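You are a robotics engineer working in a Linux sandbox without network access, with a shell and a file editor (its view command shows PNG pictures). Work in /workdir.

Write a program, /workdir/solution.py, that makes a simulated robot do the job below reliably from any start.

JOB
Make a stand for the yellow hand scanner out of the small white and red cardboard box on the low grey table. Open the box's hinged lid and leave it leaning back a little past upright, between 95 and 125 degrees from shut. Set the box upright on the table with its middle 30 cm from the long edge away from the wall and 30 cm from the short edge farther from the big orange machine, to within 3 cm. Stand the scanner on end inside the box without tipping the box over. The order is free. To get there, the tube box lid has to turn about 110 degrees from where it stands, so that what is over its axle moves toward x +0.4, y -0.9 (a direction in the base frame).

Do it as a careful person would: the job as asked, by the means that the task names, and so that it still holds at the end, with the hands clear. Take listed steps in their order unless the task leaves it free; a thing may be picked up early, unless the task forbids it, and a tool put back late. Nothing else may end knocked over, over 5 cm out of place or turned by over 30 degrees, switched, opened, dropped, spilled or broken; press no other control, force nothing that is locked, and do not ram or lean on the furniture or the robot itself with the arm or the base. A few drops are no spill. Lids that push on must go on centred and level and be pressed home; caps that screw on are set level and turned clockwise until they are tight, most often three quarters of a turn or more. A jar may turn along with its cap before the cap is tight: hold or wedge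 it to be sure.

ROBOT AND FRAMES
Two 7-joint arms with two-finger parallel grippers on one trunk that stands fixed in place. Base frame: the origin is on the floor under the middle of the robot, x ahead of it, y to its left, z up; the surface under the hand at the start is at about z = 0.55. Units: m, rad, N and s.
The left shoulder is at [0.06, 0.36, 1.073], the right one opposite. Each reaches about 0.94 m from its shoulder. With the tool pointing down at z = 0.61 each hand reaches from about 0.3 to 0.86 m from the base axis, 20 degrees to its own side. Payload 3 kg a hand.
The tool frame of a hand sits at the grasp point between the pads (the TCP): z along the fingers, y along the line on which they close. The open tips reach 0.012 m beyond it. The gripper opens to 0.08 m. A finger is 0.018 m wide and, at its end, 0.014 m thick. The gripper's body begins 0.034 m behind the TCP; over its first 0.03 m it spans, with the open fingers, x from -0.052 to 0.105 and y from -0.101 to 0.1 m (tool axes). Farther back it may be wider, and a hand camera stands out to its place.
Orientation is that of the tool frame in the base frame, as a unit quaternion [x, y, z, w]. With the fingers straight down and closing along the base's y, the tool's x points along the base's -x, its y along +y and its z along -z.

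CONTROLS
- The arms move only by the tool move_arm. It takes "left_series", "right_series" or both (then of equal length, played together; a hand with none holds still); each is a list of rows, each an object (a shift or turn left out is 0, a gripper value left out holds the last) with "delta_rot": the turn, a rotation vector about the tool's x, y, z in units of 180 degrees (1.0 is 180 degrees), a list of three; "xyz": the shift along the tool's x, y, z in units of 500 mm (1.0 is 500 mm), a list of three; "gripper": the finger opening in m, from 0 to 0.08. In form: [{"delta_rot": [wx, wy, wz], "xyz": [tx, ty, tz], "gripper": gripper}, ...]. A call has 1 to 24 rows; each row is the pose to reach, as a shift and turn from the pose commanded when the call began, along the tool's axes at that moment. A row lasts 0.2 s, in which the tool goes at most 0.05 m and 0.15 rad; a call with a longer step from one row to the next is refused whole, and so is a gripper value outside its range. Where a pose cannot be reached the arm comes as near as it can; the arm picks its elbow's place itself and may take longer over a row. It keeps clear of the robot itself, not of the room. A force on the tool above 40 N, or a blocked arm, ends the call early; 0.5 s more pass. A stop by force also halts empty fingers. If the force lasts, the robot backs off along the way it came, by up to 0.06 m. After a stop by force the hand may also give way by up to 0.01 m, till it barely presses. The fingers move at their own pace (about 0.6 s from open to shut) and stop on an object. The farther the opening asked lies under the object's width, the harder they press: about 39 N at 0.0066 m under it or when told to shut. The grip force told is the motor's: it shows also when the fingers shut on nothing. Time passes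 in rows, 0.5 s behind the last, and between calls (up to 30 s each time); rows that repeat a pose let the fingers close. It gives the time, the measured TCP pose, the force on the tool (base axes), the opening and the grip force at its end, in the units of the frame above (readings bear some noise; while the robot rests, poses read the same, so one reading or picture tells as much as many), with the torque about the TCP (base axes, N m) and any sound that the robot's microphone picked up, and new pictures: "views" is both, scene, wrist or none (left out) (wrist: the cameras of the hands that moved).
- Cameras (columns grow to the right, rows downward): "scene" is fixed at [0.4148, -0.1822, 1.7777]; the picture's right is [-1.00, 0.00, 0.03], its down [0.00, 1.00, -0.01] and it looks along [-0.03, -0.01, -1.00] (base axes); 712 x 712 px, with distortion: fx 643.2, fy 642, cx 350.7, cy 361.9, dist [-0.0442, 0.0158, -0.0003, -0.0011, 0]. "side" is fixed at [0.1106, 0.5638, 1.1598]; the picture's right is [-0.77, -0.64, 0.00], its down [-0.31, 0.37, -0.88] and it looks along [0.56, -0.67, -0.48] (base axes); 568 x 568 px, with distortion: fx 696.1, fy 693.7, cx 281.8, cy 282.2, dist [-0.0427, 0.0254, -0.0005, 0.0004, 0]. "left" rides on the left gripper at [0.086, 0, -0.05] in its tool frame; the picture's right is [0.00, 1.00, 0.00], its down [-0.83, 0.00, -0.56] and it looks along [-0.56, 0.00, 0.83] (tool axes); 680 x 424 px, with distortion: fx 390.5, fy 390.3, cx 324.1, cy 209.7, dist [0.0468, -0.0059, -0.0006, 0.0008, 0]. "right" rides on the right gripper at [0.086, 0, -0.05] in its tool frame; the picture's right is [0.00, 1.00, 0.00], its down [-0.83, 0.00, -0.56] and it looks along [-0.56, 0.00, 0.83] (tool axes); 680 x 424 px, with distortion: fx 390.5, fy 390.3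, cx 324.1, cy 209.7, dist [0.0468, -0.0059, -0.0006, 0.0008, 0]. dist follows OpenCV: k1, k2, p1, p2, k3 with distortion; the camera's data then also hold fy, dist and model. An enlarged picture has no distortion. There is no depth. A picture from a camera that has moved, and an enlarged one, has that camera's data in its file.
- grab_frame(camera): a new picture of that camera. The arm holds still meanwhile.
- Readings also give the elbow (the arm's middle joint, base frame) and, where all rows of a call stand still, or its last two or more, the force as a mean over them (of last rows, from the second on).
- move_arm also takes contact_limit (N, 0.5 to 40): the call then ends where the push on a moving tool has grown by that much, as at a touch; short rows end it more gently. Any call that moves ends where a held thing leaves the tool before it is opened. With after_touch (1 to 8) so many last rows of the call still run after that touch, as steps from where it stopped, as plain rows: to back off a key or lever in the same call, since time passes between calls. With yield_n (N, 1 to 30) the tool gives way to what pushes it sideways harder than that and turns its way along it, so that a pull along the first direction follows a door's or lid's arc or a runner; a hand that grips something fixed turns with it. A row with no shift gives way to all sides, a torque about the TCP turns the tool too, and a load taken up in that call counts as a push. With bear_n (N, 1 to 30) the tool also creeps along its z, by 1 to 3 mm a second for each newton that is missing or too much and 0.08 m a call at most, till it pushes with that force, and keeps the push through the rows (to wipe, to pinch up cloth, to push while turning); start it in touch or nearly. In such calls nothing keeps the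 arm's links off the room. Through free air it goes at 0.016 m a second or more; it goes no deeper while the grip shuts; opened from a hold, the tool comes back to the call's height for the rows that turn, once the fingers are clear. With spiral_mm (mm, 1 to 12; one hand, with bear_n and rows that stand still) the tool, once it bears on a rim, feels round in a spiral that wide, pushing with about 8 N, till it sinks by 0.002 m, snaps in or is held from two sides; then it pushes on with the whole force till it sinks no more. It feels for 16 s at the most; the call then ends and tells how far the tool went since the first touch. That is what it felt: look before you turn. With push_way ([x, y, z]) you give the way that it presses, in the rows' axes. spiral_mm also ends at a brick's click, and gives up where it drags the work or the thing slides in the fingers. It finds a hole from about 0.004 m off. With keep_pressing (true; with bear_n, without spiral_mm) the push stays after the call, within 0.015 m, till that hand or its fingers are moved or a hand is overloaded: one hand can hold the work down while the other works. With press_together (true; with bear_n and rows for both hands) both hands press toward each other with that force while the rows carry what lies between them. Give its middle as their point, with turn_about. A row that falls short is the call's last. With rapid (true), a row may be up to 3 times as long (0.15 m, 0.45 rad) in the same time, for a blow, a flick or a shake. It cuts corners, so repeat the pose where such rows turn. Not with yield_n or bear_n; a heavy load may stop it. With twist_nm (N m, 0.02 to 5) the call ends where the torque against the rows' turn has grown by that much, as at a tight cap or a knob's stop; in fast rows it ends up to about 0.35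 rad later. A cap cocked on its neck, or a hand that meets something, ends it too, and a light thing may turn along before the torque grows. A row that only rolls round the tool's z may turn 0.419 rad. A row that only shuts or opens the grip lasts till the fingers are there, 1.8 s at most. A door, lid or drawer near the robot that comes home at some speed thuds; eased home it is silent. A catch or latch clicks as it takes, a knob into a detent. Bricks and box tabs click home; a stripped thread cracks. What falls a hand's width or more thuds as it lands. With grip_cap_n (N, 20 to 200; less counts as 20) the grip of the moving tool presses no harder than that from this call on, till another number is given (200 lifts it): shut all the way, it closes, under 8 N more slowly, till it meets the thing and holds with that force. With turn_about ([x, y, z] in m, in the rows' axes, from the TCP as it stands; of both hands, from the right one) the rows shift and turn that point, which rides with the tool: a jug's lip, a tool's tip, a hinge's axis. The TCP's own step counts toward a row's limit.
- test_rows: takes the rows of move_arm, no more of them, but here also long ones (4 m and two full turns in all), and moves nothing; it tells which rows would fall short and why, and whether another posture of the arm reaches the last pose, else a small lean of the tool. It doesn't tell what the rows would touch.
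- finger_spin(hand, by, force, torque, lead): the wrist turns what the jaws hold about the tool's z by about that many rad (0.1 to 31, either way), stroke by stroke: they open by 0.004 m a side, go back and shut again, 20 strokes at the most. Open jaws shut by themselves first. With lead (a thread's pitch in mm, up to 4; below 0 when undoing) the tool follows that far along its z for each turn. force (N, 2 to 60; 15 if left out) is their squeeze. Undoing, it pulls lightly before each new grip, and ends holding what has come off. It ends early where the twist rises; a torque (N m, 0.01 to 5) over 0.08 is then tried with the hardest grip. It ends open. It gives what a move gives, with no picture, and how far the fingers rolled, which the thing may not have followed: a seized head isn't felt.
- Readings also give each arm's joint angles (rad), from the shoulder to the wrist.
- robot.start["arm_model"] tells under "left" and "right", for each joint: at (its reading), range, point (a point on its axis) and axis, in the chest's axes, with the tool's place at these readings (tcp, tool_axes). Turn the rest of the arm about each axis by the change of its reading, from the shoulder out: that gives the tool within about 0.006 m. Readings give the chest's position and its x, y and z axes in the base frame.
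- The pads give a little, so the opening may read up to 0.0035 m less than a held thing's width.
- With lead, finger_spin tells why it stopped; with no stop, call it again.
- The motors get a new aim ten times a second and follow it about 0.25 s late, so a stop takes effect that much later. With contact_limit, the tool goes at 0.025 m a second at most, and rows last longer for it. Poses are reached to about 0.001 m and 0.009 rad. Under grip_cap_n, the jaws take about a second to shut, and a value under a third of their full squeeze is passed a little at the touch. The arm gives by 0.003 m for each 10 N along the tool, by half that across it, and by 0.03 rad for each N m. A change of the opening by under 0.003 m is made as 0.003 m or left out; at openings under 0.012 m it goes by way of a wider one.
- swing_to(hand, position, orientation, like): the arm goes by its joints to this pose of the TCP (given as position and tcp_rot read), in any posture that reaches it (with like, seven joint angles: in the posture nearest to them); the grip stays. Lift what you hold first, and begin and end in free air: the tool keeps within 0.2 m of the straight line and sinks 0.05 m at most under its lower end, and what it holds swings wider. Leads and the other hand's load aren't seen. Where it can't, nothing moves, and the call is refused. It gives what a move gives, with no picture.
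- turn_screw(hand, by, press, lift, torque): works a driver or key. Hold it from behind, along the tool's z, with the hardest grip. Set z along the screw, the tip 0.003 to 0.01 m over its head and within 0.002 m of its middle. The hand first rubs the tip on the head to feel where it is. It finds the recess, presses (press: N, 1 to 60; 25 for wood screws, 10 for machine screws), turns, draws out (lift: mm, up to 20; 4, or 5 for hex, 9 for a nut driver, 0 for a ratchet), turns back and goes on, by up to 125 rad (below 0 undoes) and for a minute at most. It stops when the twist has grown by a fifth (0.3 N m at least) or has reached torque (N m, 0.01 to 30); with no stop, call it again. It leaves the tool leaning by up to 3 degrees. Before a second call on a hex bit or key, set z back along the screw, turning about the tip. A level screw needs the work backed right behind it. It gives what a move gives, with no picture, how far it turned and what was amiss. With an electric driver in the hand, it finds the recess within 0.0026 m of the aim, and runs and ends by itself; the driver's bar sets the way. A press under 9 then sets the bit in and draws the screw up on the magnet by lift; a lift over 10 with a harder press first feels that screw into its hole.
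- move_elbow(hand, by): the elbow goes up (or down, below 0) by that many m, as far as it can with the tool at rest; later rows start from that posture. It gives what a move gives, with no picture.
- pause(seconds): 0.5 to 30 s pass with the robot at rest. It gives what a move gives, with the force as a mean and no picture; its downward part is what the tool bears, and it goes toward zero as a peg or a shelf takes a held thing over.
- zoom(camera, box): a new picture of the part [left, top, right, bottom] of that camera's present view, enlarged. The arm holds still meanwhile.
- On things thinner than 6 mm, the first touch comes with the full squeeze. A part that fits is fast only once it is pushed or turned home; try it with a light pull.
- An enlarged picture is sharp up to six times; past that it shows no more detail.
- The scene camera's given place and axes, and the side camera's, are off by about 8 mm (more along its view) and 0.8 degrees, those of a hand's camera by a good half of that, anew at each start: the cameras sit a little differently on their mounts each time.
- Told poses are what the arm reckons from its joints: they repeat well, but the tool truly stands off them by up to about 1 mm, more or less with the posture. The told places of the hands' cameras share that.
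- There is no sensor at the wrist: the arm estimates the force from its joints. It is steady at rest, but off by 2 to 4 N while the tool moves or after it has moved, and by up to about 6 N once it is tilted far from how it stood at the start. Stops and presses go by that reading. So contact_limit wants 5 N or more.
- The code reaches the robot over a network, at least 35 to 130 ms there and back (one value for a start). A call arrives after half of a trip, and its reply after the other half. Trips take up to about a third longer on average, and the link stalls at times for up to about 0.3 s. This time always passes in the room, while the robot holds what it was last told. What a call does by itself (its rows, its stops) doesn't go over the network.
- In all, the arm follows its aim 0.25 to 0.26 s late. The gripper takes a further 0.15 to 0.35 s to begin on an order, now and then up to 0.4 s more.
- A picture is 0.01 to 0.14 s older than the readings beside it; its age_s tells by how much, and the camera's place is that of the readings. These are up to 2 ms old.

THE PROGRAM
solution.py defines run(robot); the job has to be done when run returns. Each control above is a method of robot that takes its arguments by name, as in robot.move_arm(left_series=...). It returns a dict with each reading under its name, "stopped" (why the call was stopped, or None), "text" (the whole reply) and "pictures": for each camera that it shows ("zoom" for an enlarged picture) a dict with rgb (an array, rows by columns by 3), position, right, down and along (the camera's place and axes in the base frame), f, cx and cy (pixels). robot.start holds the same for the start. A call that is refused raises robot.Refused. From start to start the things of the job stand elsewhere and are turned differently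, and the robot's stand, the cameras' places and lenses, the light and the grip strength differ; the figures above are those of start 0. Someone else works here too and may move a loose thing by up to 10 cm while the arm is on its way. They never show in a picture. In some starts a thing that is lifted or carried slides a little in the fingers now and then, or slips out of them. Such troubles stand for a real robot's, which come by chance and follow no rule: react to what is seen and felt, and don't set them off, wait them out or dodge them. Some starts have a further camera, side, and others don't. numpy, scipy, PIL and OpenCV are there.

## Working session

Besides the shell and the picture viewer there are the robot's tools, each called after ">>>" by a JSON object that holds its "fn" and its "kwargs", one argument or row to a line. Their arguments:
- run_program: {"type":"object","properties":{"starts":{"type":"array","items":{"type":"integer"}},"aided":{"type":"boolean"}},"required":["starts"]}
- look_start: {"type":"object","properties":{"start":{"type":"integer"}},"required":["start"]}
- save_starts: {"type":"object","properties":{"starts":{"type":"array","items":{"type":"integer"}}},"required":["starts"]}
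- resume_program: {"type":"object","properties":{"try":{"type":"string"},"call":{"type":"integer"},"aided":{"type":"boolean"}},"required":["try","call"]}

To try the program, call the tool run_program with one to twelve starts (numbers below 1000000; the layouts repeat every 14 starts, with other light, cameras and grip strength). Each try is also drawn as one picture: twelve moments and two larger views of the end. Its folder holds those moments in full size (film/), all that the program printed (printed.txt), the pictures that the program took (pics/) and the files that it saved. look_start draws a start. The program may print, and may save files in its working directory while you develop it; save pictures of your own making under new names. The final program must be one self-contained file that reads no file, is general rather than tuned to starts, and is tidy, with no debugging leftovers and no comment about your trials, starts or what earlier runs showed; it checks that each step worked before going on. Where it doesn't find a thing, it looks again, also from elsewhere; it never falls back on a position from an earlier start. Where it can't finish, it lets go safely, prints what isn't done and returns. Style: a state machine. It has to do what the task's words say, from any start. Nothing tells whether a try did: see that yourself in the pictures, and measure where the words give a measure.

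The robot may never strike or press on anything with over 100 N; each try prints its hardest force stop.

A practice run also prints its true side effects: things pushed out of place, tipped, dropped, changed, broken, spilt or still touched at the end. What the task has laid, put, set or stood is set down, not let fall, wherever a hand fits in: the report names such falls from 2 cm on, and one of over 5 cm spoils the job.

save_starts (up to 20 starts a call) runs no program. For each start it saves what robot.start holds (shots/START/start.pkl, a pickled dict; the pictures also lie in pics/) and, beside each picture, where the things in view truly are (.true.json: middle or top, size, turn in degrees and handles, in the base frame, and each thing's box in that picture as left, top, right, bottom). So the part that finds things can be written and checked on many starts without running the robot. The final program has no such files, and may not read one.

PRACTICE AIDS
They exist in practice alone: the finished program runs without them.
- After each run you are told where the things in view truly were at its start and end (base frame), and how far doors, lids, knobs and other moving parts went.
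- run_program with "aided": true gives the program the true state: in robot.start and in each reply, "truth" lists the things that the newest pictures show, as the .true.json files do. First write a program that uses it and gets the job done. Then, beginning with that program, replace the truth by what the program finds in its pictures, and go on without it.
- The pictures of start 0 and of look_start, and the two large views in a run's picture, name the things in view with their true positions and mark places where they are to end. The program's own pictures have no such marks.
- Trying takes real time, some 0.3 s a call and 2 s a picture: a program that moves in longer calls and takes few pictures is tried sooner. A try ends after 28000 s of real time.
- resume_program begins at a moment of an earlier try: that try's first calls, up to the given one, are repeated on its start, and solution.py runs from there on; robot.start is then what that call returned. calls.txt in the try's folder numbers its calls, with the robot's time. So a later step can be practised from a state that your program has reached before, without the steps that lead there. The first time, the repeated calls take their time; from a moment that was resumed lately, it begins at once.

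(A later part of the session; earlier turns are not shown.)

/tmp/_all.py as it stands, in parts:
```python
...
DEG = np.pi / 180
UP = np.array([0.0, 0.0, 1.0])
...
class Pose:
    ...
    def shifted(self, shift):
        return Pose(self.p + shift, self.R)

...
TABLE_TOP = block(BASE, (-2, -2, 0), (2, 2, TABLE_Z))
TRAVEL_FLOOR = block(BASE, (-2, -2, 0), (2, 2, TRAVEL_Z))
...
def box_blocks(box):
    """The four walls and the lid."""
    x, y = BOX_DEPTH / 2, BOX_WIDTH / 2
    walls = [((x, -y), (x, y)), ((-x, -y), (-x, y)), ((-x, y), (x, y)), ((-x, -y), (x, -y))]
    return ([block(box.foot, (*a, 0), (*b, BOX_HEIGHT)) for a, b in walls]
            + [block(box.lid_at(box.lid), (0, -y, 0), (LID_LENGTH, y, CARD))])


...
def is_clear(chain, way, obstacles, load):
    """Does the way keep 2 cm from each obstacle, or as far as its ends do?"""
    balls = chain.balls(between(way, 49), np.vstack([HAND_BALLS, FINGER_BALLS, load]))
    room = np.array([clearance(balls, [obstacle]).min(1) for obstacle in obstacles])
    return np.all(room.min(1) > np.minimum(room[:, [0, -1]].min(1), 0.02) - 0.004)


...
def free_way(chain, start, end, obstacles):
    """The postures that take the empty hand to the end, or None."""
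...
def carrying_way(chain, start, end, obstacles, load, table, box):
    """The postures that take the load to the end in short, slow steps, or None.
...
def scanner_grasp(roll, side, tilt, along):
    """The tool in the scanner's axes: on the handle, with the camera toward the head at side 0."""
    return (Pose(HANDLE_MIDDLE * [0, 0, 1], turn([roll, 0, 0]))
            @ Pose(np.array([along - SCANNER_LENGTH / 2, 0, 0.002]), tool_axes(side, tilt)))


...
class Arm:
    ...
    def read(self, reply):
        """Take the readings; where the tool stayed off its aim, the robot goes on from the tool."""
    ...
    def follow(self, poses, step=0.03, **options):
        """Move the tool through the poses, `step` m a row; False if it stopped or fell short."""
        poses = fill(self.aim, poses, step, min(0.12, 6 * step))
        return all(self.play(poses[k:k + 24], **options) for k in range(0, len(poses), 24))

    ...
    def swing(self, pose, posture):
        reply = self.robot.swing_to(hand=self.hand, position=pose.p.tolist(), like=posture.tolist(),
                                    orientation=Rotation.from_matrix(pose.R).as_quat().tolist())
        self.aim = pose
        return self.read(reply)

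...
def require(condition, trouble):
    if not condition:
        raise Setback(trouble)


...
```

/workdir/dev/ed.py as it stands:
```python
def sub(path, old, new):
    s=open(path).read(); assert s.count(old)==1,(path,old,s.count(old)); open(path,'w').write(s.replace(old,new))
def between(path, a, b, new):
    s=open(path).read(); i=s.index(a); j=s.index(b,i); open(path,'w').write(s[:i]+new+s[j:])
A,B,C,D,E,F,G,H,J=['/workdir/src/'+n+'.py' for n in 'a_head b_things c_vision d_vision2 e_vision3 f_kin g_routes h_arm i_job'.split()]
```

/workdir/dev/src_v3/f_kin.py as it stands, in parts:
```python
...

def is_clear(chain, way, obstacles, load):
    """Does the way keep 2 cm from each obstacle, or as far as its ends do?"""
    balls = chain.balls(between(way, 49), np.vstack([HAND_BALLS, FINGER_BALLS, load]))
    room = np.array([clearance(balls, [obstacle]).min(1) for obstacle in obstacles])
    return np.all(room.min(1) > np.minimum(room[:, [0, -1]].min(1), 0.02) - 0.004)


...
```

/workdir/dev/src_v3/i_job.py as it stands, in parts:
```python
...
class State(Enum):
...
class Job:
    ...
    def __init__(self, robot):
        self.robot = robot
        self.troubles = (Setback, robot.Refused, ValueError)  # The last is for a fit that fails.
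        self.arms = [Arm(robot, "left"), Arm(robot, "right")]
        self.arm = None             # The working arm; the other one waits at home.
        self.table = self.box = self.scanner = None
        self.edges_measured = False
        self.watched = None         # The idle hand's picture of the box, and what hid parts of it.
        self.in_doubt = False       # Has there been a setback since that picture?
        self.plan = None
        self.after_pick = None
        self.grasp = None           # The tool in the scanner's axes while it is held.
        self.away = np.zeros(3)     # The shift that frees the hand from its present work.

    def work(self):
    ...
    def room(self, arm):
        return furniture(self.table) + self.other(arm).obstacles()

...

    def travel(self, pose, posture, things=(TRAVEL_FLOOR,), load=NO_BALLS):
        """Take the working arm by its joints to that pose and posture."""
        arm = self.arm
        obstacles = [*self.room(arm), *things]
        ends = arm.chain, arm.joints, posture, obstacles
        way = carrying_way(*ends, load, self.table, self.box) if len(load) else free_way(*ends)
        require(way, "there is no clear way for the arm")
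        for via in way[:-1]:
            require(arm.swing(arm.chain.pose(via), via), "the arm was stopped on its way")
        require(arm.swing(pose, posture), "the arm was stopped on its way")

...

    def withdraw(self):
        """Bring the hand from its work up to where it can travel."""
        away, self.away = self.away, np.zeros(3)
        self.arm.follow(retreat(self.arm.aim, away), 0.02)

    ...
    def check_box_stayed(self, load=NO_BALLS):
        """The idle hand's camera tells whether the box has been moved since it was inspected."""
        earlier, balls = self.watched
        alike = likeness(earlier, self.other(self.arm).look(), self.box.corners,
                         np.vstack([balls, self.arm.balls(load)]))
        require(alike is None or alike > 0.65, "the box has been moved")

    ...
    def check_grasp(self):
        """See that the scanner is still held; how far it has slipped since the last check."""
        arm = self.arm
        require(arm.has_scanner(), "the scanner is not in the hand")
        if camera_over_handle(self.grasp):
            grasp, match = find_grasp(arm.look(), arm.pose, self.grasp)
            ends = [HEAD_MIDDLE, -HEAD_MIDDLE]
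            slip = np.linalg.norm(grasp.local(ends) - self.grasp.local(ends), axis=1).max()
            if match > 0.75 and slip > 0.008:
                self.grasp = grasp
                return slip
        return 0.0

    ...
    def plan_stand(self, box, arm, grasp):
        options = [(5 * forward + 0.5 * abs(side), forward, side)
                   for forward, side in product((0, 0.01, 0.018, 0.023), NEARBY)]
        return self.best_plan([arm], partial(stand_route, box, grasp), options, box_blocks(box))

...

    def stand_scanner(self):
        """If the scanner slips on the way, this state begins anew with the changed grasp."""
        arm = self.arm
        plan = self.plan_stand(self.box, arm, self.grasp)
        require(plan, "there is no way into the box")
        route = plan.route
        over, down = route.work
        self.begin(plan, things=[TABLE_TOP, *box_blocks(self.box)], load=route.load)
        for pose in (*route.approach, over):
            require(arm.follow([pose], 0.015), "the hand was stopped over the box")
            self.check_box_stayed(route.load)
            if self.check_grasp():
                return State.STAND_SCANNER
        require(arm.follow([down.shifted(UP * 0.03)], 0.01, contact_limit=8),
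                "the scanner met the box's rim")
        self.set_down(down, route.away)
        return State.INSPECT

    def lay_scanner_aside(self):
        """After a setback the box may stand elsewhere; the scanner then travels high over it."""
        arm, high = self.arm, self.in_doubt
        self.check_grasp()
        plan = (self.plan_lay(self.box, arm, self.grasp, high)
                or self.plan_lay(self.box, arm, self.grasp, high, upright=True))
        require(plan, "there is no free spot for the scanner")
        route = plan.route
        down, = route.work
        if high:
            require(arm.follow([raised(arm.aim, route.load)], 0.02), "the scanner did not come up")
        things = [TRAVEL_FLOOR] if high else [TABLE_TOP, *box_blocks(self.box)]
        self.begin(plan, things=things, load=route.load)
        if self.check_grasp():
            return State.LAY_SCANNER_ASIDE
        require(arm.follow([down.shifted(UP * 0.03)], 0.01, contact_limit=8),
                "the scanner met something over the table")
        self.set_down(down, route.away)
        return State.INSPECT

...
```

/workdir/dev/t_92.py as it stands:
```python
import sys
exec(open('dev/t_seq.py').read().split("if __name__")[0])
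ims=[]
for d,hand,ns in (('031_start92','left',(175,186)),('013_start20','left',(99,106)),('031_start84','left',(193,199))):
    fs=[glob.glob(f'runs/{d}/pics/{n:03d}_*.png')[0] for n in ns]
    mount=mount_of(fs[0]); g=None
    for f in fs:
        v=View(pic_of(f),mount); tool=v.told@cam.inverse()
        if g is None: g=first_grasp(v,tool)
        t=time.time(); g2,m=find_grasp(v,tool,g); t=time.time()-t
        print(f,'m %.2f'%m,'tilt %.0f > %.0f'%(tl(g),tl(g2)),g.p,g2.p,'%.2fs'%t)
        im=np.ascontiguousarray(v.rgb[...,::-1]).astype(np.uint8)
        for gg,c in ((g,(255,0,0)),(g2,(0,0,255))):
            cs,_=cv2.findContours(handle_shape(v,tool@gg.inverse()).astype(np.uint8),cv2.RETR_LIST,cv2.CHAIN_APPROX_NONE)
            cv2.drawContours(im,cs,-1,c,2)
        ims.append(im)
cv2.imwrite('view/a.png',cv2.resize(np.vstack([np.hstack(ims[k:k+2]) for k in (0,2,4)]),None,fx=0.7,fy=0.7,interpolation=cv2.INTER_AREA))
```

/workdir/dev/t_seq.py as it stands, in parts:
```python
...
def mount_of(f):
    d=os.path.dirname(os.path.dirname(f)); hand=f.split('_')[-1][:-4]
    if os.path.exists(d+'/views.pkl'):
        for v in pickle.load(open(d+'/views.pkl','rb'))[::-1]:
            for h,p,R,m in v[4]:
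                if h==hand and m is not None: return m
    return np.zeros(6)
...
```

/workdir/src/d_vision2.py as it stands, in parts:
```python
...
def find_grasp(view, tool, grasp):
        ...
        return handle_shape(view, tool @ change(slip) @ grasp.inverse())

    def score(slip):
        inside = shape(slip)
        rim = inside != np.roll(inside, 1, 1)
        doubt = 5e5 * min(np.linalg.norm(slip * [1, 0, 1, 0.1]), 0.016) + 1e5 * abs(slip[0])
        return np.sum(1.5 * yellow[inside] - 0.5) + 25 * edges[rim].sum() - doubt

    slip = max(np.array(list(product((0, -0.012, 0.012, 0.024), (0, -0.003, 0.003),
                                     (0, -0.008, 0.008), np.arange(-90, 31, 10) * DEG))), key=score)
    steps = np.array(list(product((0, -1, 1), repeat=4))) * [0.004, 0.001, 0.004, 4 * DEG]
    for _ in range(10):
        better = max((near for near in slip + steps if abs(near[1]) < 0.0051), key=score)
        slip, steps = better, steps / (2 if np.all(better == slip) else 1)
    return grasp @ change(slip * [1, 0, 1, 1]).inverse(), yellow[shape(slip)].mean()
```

View /workdir/view/a.png

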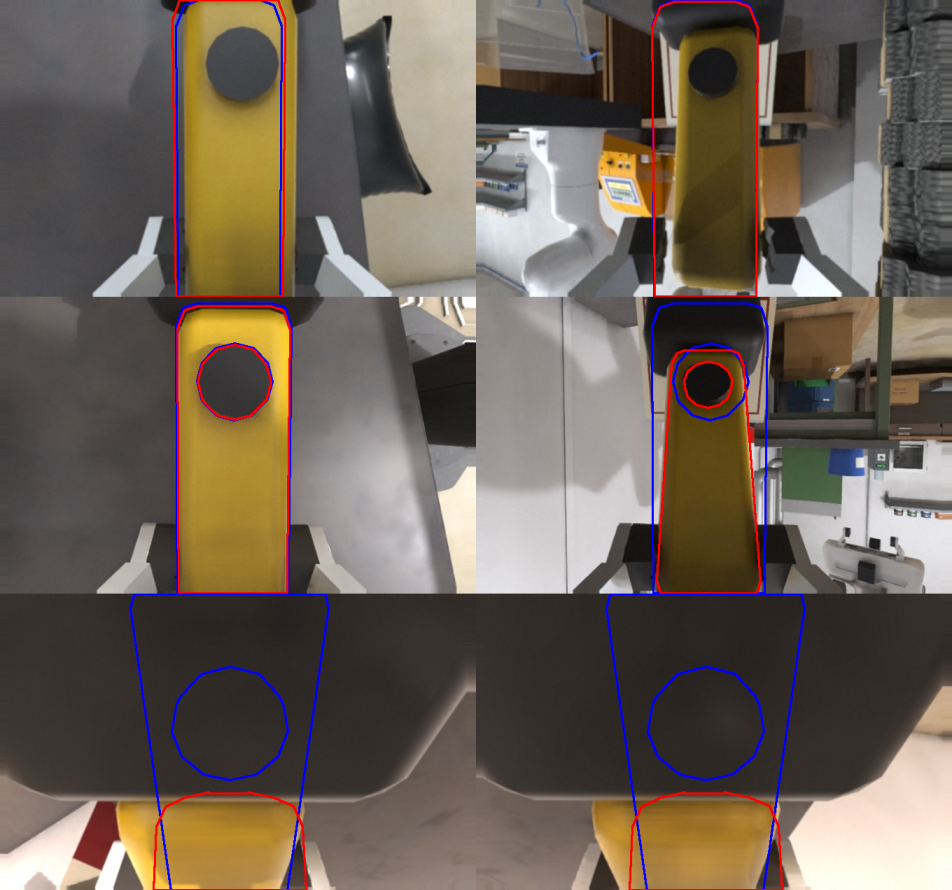

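```bash
cd /workdir && python3 - <<'EOF'
s=open('dev/t_92.py').read()
s=s.replace("for d,hand,ns in (('031_start92','left',(175,186)),('013_start20','left',(99,106)),('031_start84','left',(193,199))):",
"for d,g,ns in (('031_start92',scanner_grasp(0,0,32*DEG,0.025),(175,186)),('031_start84',scanner_grasp(np.pi,0,15*DEG,0.025),(313,325)),('031_start84',scanner_grasp(np.pi,0,8*DEG,0.056),(193,199))):").replace("mount=mount_of(fs[0]); g=None","mount=mount_of(fs[0])")
open('dev/t_92.py','w').write(s)
EOF
python3 dev/t_92.py;  SRC=/workdir/dev/src_v3 python3 -c "
import re;s=open('dev/t_92.py').read().replace('view/a.png','view/b.png');exec(s)"
```

```text
runs/031_start92/pics/175_left.png m 0.96 tilt 32 > 33 [-0.055  0.    -0.001] [-0.0628  0.      0.0045] 0.61s
runs/031_start92/pics/186_left.png m 0.81 tilt 32 > 47 [-0.055  0.    -0.001] [-0.068  0.     0.012] 0.59s
runs/031_start84/pics/313_left.png m 0.99 tilt 15 > 14 [-0.055 -0.    -0.005] [-0.0542  0.     -0.0023] 0.60s
runs/031_start84/pics/325_left.png m 0.98 tilt 15 > 15 [-0.055 -0.    -0.005] [-0.055  -0.     -0.0033] 0.56s
runs/031_start84/pics/193_left.png m 0.93 tilt 8 > 2 [-0.024 -0.    -0.005] [-0.02    0.      0.0032] 0.50s
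runs/031_start84/pics/199_left.png m 0.90 tilt 8 > 2 [-0.024 -0.    -0.005] [-0.02    0.      0.0032] 0.47s
runs/031_start92/pics/175_left.png m 0.96 tilt 32 > 34 [-0.055  0.    -0.001] [-0.0631  0.      0.0038] 0.42s
runs/031_start92/pics/186_left.png m 0.82 tilt 32 > 47 [-0.055  0.    -0.001] [-0.0682  0.      0.0127] 0.40s
runs/031_start84/pics/313_left.png m 0.99 tilt 15 > 15 [-0.055 -0.    -0.005] [-0.0781  0.     -0.0026] 0.37s
runs/031_start84/pics/325_left.png m 0.78 tilt 15 > 15 [-0.055 -0.    -0.005] [-0.0622  0.      0.0096] 0.44s
runs/031_start84/pics/193_left.png m 0.95 tilt 8 > -5 [-0.024 -0.    -0.005] [-0.0234  0.     -0.0009] 0.33s
runs/031_start84/pics/199_left.png m 0.94 tilt 8 > -4 [-0.024 -0.    -0.005] [-0.0223  0.     -0.0009] 0.32s
```

View /workdir/view/a.png

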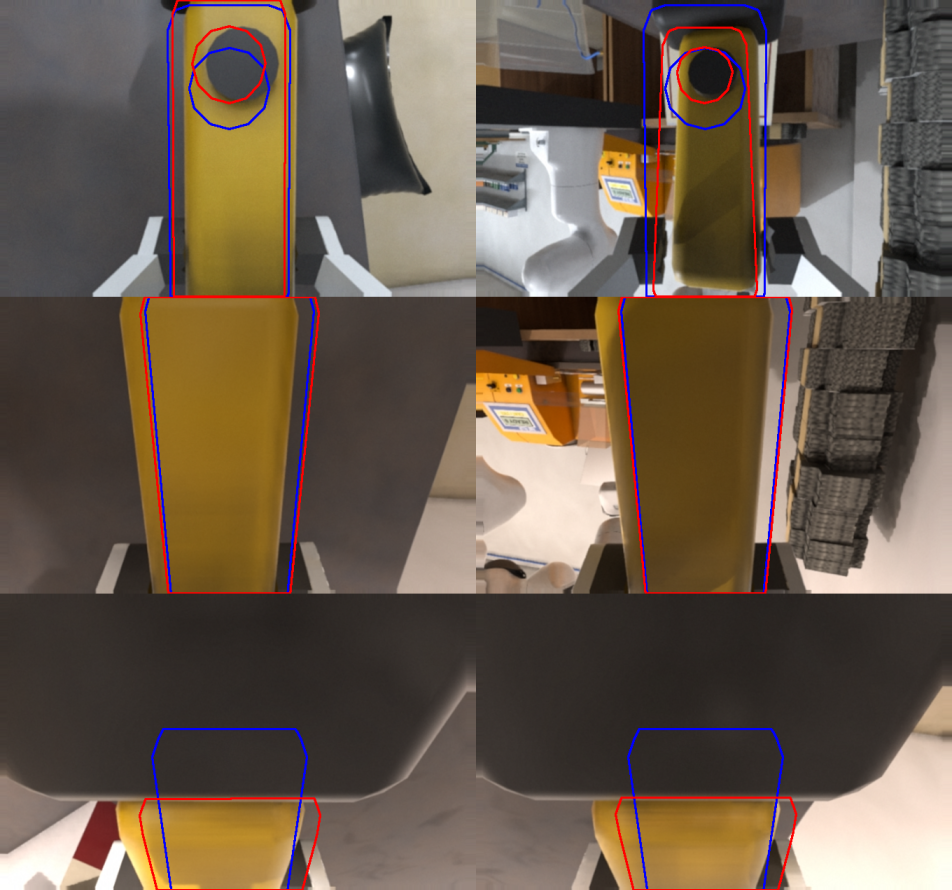

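```bash
cd /workdir && cat > /tmp/e.py <<'EOF'
import sys; sys.path.insert(0,'/workdir/dev')
from ed import *
sub(D,'''    slip = max(np.array(list(product((0, -0.012, 0.012, 0.024), (0, -0.003, 0.003),
                                     (0, -0.008, 0.008), np.arange(-90, 31, 10) * DEG))), key=score)
''','''    guesses = product((0, -0.012, 0.012, 0.024), (0, -0.003, 0.003), (0, -0.008, 0.008, 0.016),
                      np.arange(-90, 31, 10) * DEG)
    slip = max(np.array(list(guesses)), key=score)
''')
between(J,'''    def travel(self, pose, posture''','''    def withdraw(self):''','''    def swing_through(self, way):
        """Take the working arm by its joints through these postures; False if the scanner slips."""
        arm = self.arm
        require(way, "there is no clear way for the arm")
        for posture in way:
            require(arm.swing(arm.chain.pose(posture), posture), "the arm was stopped on its way")
            if self.grasp is not None and self.check_grasp():
                return False
        return True

''' if False else '''    def travel(self, pose, posture):
        """Take the empty hand by its joints to that pose and posture."""
        arm = self.arm
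        way = free_way(arm.chain, arm.joints, posture, [*self.room(arm), TRAVEL_FLOOR])
        require(way, "there is no clear way for the arm")
        for via in way[:-1]:
            require(arm.swing(arm.chain.pose(via), via), "the arm was stopped on its way")
        require(arm.swing(pose, posture), "the arm was stopped on its way")

    def begin(self, plan):
        self.travel(plan.route.approach[0], plan.posture)

    def carry(self, plan, things):
        """Take the scanner to where the plan's route begins; False as soon as it has slipped."""
        arm = self.arm
        way = carrying_way(arm.chain, arm.joints, plan.posture, [*self.room(arm), *things],
                           plan.route.load, self.table, self.box)
        require(way, "there is no clear way for the scanner")
        for via in way:
            require(arm.swing(arm.chain.pose(via), via), "the hand was stopped with the scanner")
            if self.check_grasp():
                return False
        return True

''')
sub(J,'''        self.grasp = None           # The tool in the scanner's axes while it is held.
''','''        self.grasp = None           # The tool in the scanner's axes while it is held.
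        self.least_slip = 0.008     # Grows with each slip, so that noise cannot stall the job.
''')
sub(J,'''            if match > 0.75 and slip > 0.008:
                self.grasp = grasp
''','''            if match > 0.75 and slip > self.least_slip:
                self.grasp, self.least_slip = grasp, self.least_slip + 0.002
''')
sub(J,'''        self.begin(plan, things=[TABLE_TOP, *box_blocks(self.box)], load=route.load)
        for pose in (*route.approach, over):
            require(arm.follow([pose], 0.015), "the hand was stopped over the box")
            self.check_box_stayed(route.load)
            if self.check_grasp():
                return State.STAND_SCANNER
''','''        if not self.carry(plan, [TABLE_TOP, *box_blocks(self.box)]):
            return State.STAND_SCANNER
        self.check_box_stayed(route.load)
        require(arm.follow([over], 0.015), "the hand was stopped over the box")
        self.check_box_stayed(route.load)
        if self.check_grasp():
            return State.STAND_SCANNER
''')
sub(J,'''        things = [TRAVEL_FLOOR] if high else [TABLE_TOP, *box_blocks(self.box)]
        self.begin(plan, things=things, load=route.load)
        if self.check_grasp():
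            return State.LAY_SCANNER_ASIDE
''','''        if not self.carry(plan, [TRAVEL_FLOOR] if high else [TABLE_TOP, *box_blocks(self.box)]):
            return State.LAY_SCANNER_ASIDE
''')
sub(F,'''def is_clear(chain, way, obstacles, load):''','''def is_clear(chain, way, obstacles, load):''')
EOF
python3 /tmp/e.py; python3 dev/t_92.py; diff -r dev/src_v3 src; grep -n "self.begin\|self.travel" src/i_job.py
```

```text
runs/031_start92/pics/175_left.png m 0.96 tilt 32 > 33 [-0.055  0.    -0.001] [-0.0628  0.      0.0045] 0.66s
runs/031_start92/pics/186_left.png m 0.82 tilt 32 > 38 [-0.055  0.    -0.001] [-0.0663  0.      0.0217] 0.67s
runs/031_start84/pics/313_left.png m 0.99 tilt 15 > 14 [-0.055 -0.    -0.005] [-0.0542  0.     -0.0023] 0.68s
runs/031_start84/pics/325_left.png m 0.98 tilt 15 > 15 [-0.055 -0.    -0.005] [-0.055  -0.     -0.0033] 0.65s
runs/031_start84/pics/193_left.png m 0.93 tilt 8 > 2 [-0.024 -0.    -0.005] [-0.02    0.      0.0032] 0.60s
runs/031_start84/pics/199_left.png m 0.90 tilt 8 > 2 [-0.024 -0.    -0.005] [-0.02    0.      0.0032] 0.61s
diff -r dev/src_v3/d_vision2.py src/d_vision2.py
166a167,171
> def tilt_of(grasp):
>     """How far the held scanner's head is turned from the tool's x toward its z."""
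>     return np.arctan2(grasp.R[0, 2], grasp.R[0, 0])
> 
> 
170c175,176
<     The scanner can slide and turn between the pads; a sideways shift is only the camera's error.
---
>     A slip is a slide along the handle, a shift sideways (which is only the camera's error), one
>     across the handle and a turn between the pads. It must fit clearly better than no slip.
176a183,185
>     def change(slip):
>         return Pose(turn([0, slip[3] - tilt_of(grasp), 0]) @ slip[:3], turn([0, slip[3], 0]))
> 
178c187
<         return handle_shape(view, tool.nudged([*slip[:3], 0, slip[3], 0]) @ grasp.inverse())
---
>         return handle_shape(view, tool @ change(slip) @ grasp.inverse())
183,184c192,193
<         return (np.sum(1.5 * yellow[inside] - 0.5) + 25 * edges[rim].sum()
<                 - 1e5 * np.linalg.norm(slip[:3]))
---
>         doubt = 5e5 * min(np.linalg.norm(slip * [1, 0, 1, 0.1]), 0.016) + 1e5 * abs(slip[0])
>         return np.sum(1.5 * yellow[inside] - 0.5) + 25 * edges[rim].sum() - doubt
186,187c195,197
<     slip = max(np.array(list(product((0, -0.012, 0.012), [0], (0, -0.012, 0.012, 0.024),
<                                      np.arange(-90, 31, 10) * DEG))), key=score)
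---
>     guesses = product((0, -0.012, 0.012, 0.024), (0, -0.003, 0.003), (0, -0.008, 0.008, 0.016),
>                       np.arange(-90, 31, 10) * DEG)
>     slip = max(np.array(list(guesses)), key=score)
190c200
<         better = max((near for near in slip + steps if abs(near[1]) < 0.0041), key=score)
---
>         better = max((near for near in slip + steps if abs(near[1]) < 0.0051), key=score)
192,193c202
<     change = BASE.nudged([slip[0], 0, slip[2], 0, slip[3], 0])
<     return grasp @ change.inverse(), yellow[shape(slip)].mean()
---
>     return grasp @ change(slip * [1, 0, 1, 1]).inverse(), yellow[shape(slip)].mean()
diff -r dev/src_v3/g_routes.py src/g_routes.py
94c94
<     axes = tool_axes(side, np.arctan2(grasp.R[0, 2], grasp.R[0, 0]) - pitch) @ grasp.R.T
---
>     axes = tool_axes(side, tilt_of(grasp) - pitch) @ grasp.R.T
diff -r dev/src_v3/i_job.py src/i_job.py
50a51
>         self.least_slip = 0.008     # Grows with each slip, so that noise cannot stall the job.
90,91c91,92
<     def travel(self, pose, posture, things=(TRAVEL_FLOOR,), load=NO_BALLS):
<         """Take the working arm by its joints to that pose and posture."""
---
>     def travel(self, pose, posture):
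>         """Take the empty hand by its joints to that pose and posture."""
93,95c94
<         obstacles = [*self.room(arm), *things]
<         ends = arm.chain, arm.joints, posture, obstacles
<         way = carrying_way(*ends, load, self.table, self.box) if len(load) else free_way(*ends)
---
>         way = free_way(arm.chain, arm.joints, posture, [*self.room(arm), TRAVEL_FLOOR])
101,102c100,113
<     def begin(self, plan, **how):
<         self.travel(plan.route.approach[0], plan.posture, **how)
---
>     def begin(self, plan):
>         self.travel(plan.route.approach[0], plan.posture)
> 
>     def carry(self, plan, things):
>         """Take the scanner to where the plan's route begins; False as soon as it has slipped."""
>         arm = self.arm
>         way = carrying_way(arm.chain, arm.joints, plan.posture, [*self.room(arm), *things],
>                            plan.route.load, self.table, self.box)
>         require(way, "there is no clear way for the scanner")
>         for via in way:
>             require(arm.swing(arm.chain.pose(via), via), "the hand was stopped with the scanner")
>             if self.check_grasp():
>                 return False
>         return True
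267,268c278,279
<             if match > 0.75 and slip > 0.008:
<                 self.grasp = grasp
---
>             if match > 0.75 and slip > self.least_slip:
>                 self.grasp, self.least_slip = grasp, self.least_slip + 0.002
526,531c537,543
<         self.begin(plan, things=[TABLE_TOP, *box_blocks(self.box)], load=route.load)
<         for pose in (*route.approach, over):
<             require(arm.follow([pose], 0.015), "the hand was stopped over the box")
<             self.check_box_stayed(route.load)
<             if self.check_grasp():
<                 return State.STAND_SCANNER
---
>         if not self.carry(plan, [TABLE_TOP, *box_blocks(self.box)]):
>             return State.STAND_SCANNER
>         self.check_box_stayed(route.load)
>         require(arm.follow([over], 0.015), "the hand was stopped over the box")
>         self.check_box_stayed(route.load)
>         if self.check_grasp():
>             return State.STAND_SCANNER
548,550c560
<         things = [TRAVEL_FLOOR] if high else [TABLE_TOP, *box_blocks(self.box)]
<         self.begin(plan, things=things, load=route.load)
<         if self.check_grasp():
---
>         if not self.carry(plan, [TRAVEL_FLOOR] if high else [TABLE_TOP, *box_blocks(self.box)]):
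101:        self.travel(plan.route.approach[0], plan.posture)
128:            self.travel(self.arm.home, self.arm.home_joints)
155:        self.begin(plan)
464:        self.begin(self.plan)
479:        self.begin(self.plan)
494:        self.begin(self.plan)
513:        self.begin(self.plan)
```

```bash
cd /workdir && cat > /tmp/e.py <<'EOF'
import sys; sys.path.insert(0,'/workdir/dev')
from ed import *
sub(J,'''        """Take the scanner to where the plan's route begins; False as soon as it has slipped."""''',
'''        """Take the scanner to where the plan's route begins, or till it slips; how far it did."""''')
sub(J,'''            if self.check_grasp():
                return False
        return True
''','''            if slip := self.check_grasp():
                return slip
        return 0.0
''')
between(J,'''    def stand_scanner(self):''','''        require(arm.follow([down.shifted(UP * 0.03)], 0.01, contact_limit=8),
                "the scanner met the box's rim")''','''    def stand_scanner(self):
        """After a slight slip this state begins anew; a bigger one calls for a new grasp."""
        arm = self.arm
        plan = self.plan_stand(self.box, arm, self.grasp)
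        if not plan:
            return State.LAY_SCANNER_ASIDE
        route = plan.route
        over, down = route.work
        slip = self.carry(plan, [TABLE_TOP, *box_blocks(self.box)])
        self.check_box_stayed(route.load)
        if not slip:
            require(arm.follow([over], 0.015), "the hand was stopped over the box")
            self.check_box_stayed(route.load)
            slip = self.check_grasp()
        if slip:
            return State.STAND_SCANNER if slip < 0.02 else State.LAY_SCANNER_ASIDE
''')
sub(J,'''        if not self.carry(plan, [TRAVEL_FLOOR] if high''','''        if self.carry(plan, [TRAVEL_FLOOR] if high''')
EOF
python3 /tmp/e.py; sed -n '/def stand_scanner/,/def clear_hands/p' src/i_job.py; sh dev/build.sh dev; cat dev/ev.sh; awk 'length>100' src/*.py
```

```text
    def stand_scanner(self):
        """After a slight slip this state begins anew; a bigger one calls for a new grasp."""
        arm = self.arm
        plan = self.plan_stand(self.box, arm, self.grasp)
        if not plan:
            return State.LAY_SCANNER_ASIDE
        route = plan.route
        over, down = route.work
        slip = self.carry(plan, [TABLE_TOP, *box_blocks(self.box)])
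        self.check_box_stayed(route.load)
        if not slip:
            require(arm.follow([over], 0.015), "the hand was stopped over the box")
            self.check_box_stayed(route.load)
            slip = self.check_grasp()
        if slip:
            return State.STAND_SCANNER if slip < 0.02 else State.LAY_SCANNER_ASIDE
        require(arm.follow([down.shifted(UP * 0.03)], 0.01, contact_limit=8),
                "the scanner met the box's rim")
        self.set_down(down, route.away)
        return State.INSPECT

    def lay_scanner_aside(self):
        """After a setback the box may stand elsewhere; the scanner then travels high over it."""
        arm, high = self.arm, self.in_doubt
        self.check_grasp()
        plan = (self.plan_lay(self.box, arm, self.grasp, high)
                or self.plan_lay(self.box, arm, self.grasp, high, upright=True))
        require(plan, "there is no free spot for the scanner")
        route = plan.route
        down, = route.work
        if high:
            require(arm.follow([raised(arm.aim, route.load)], 0.02), "the scanner did not come up")
        if self.carry(plan, [TRAVEL_FLOOR] if high else [TABLE_TOP, *box_blocks(self.box)]):
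            return State.LAY_SCANNER_ASIDE
        require(arm.follow([down.shifted(UP * 0.03)], 0.01, contact_limit=8),
                "the scanner met something over the table")
        self.set_down(down, route.away)
        return State.INSPECT

    def clear_hands(self):
1842 solution.py
#!/bin/sh
# short account of runs
for d in "$@"; do echo "== $d"; f=$d/trace.txt; [ -f $f ] || f=$d/printed.txt
grep -E "raised|STOPPED|likeness|-> False|open_lid ->|move_box ->|choose ->|thud|swing off|pick_scanner ->|lay_scanner|Not done|drag" $f | grep -v "changed by as much" | sed -E 's/,q=\[[^]]*\]//; s/Pose\([^)]*\)//; s/ sc \[.*//; s/^ +//; s/State\.//; s/ t=[0-9.]+//' | cut -c1-150 | awk '/^likeness/{printf "L%s ",$2; next}{print}'
done
```

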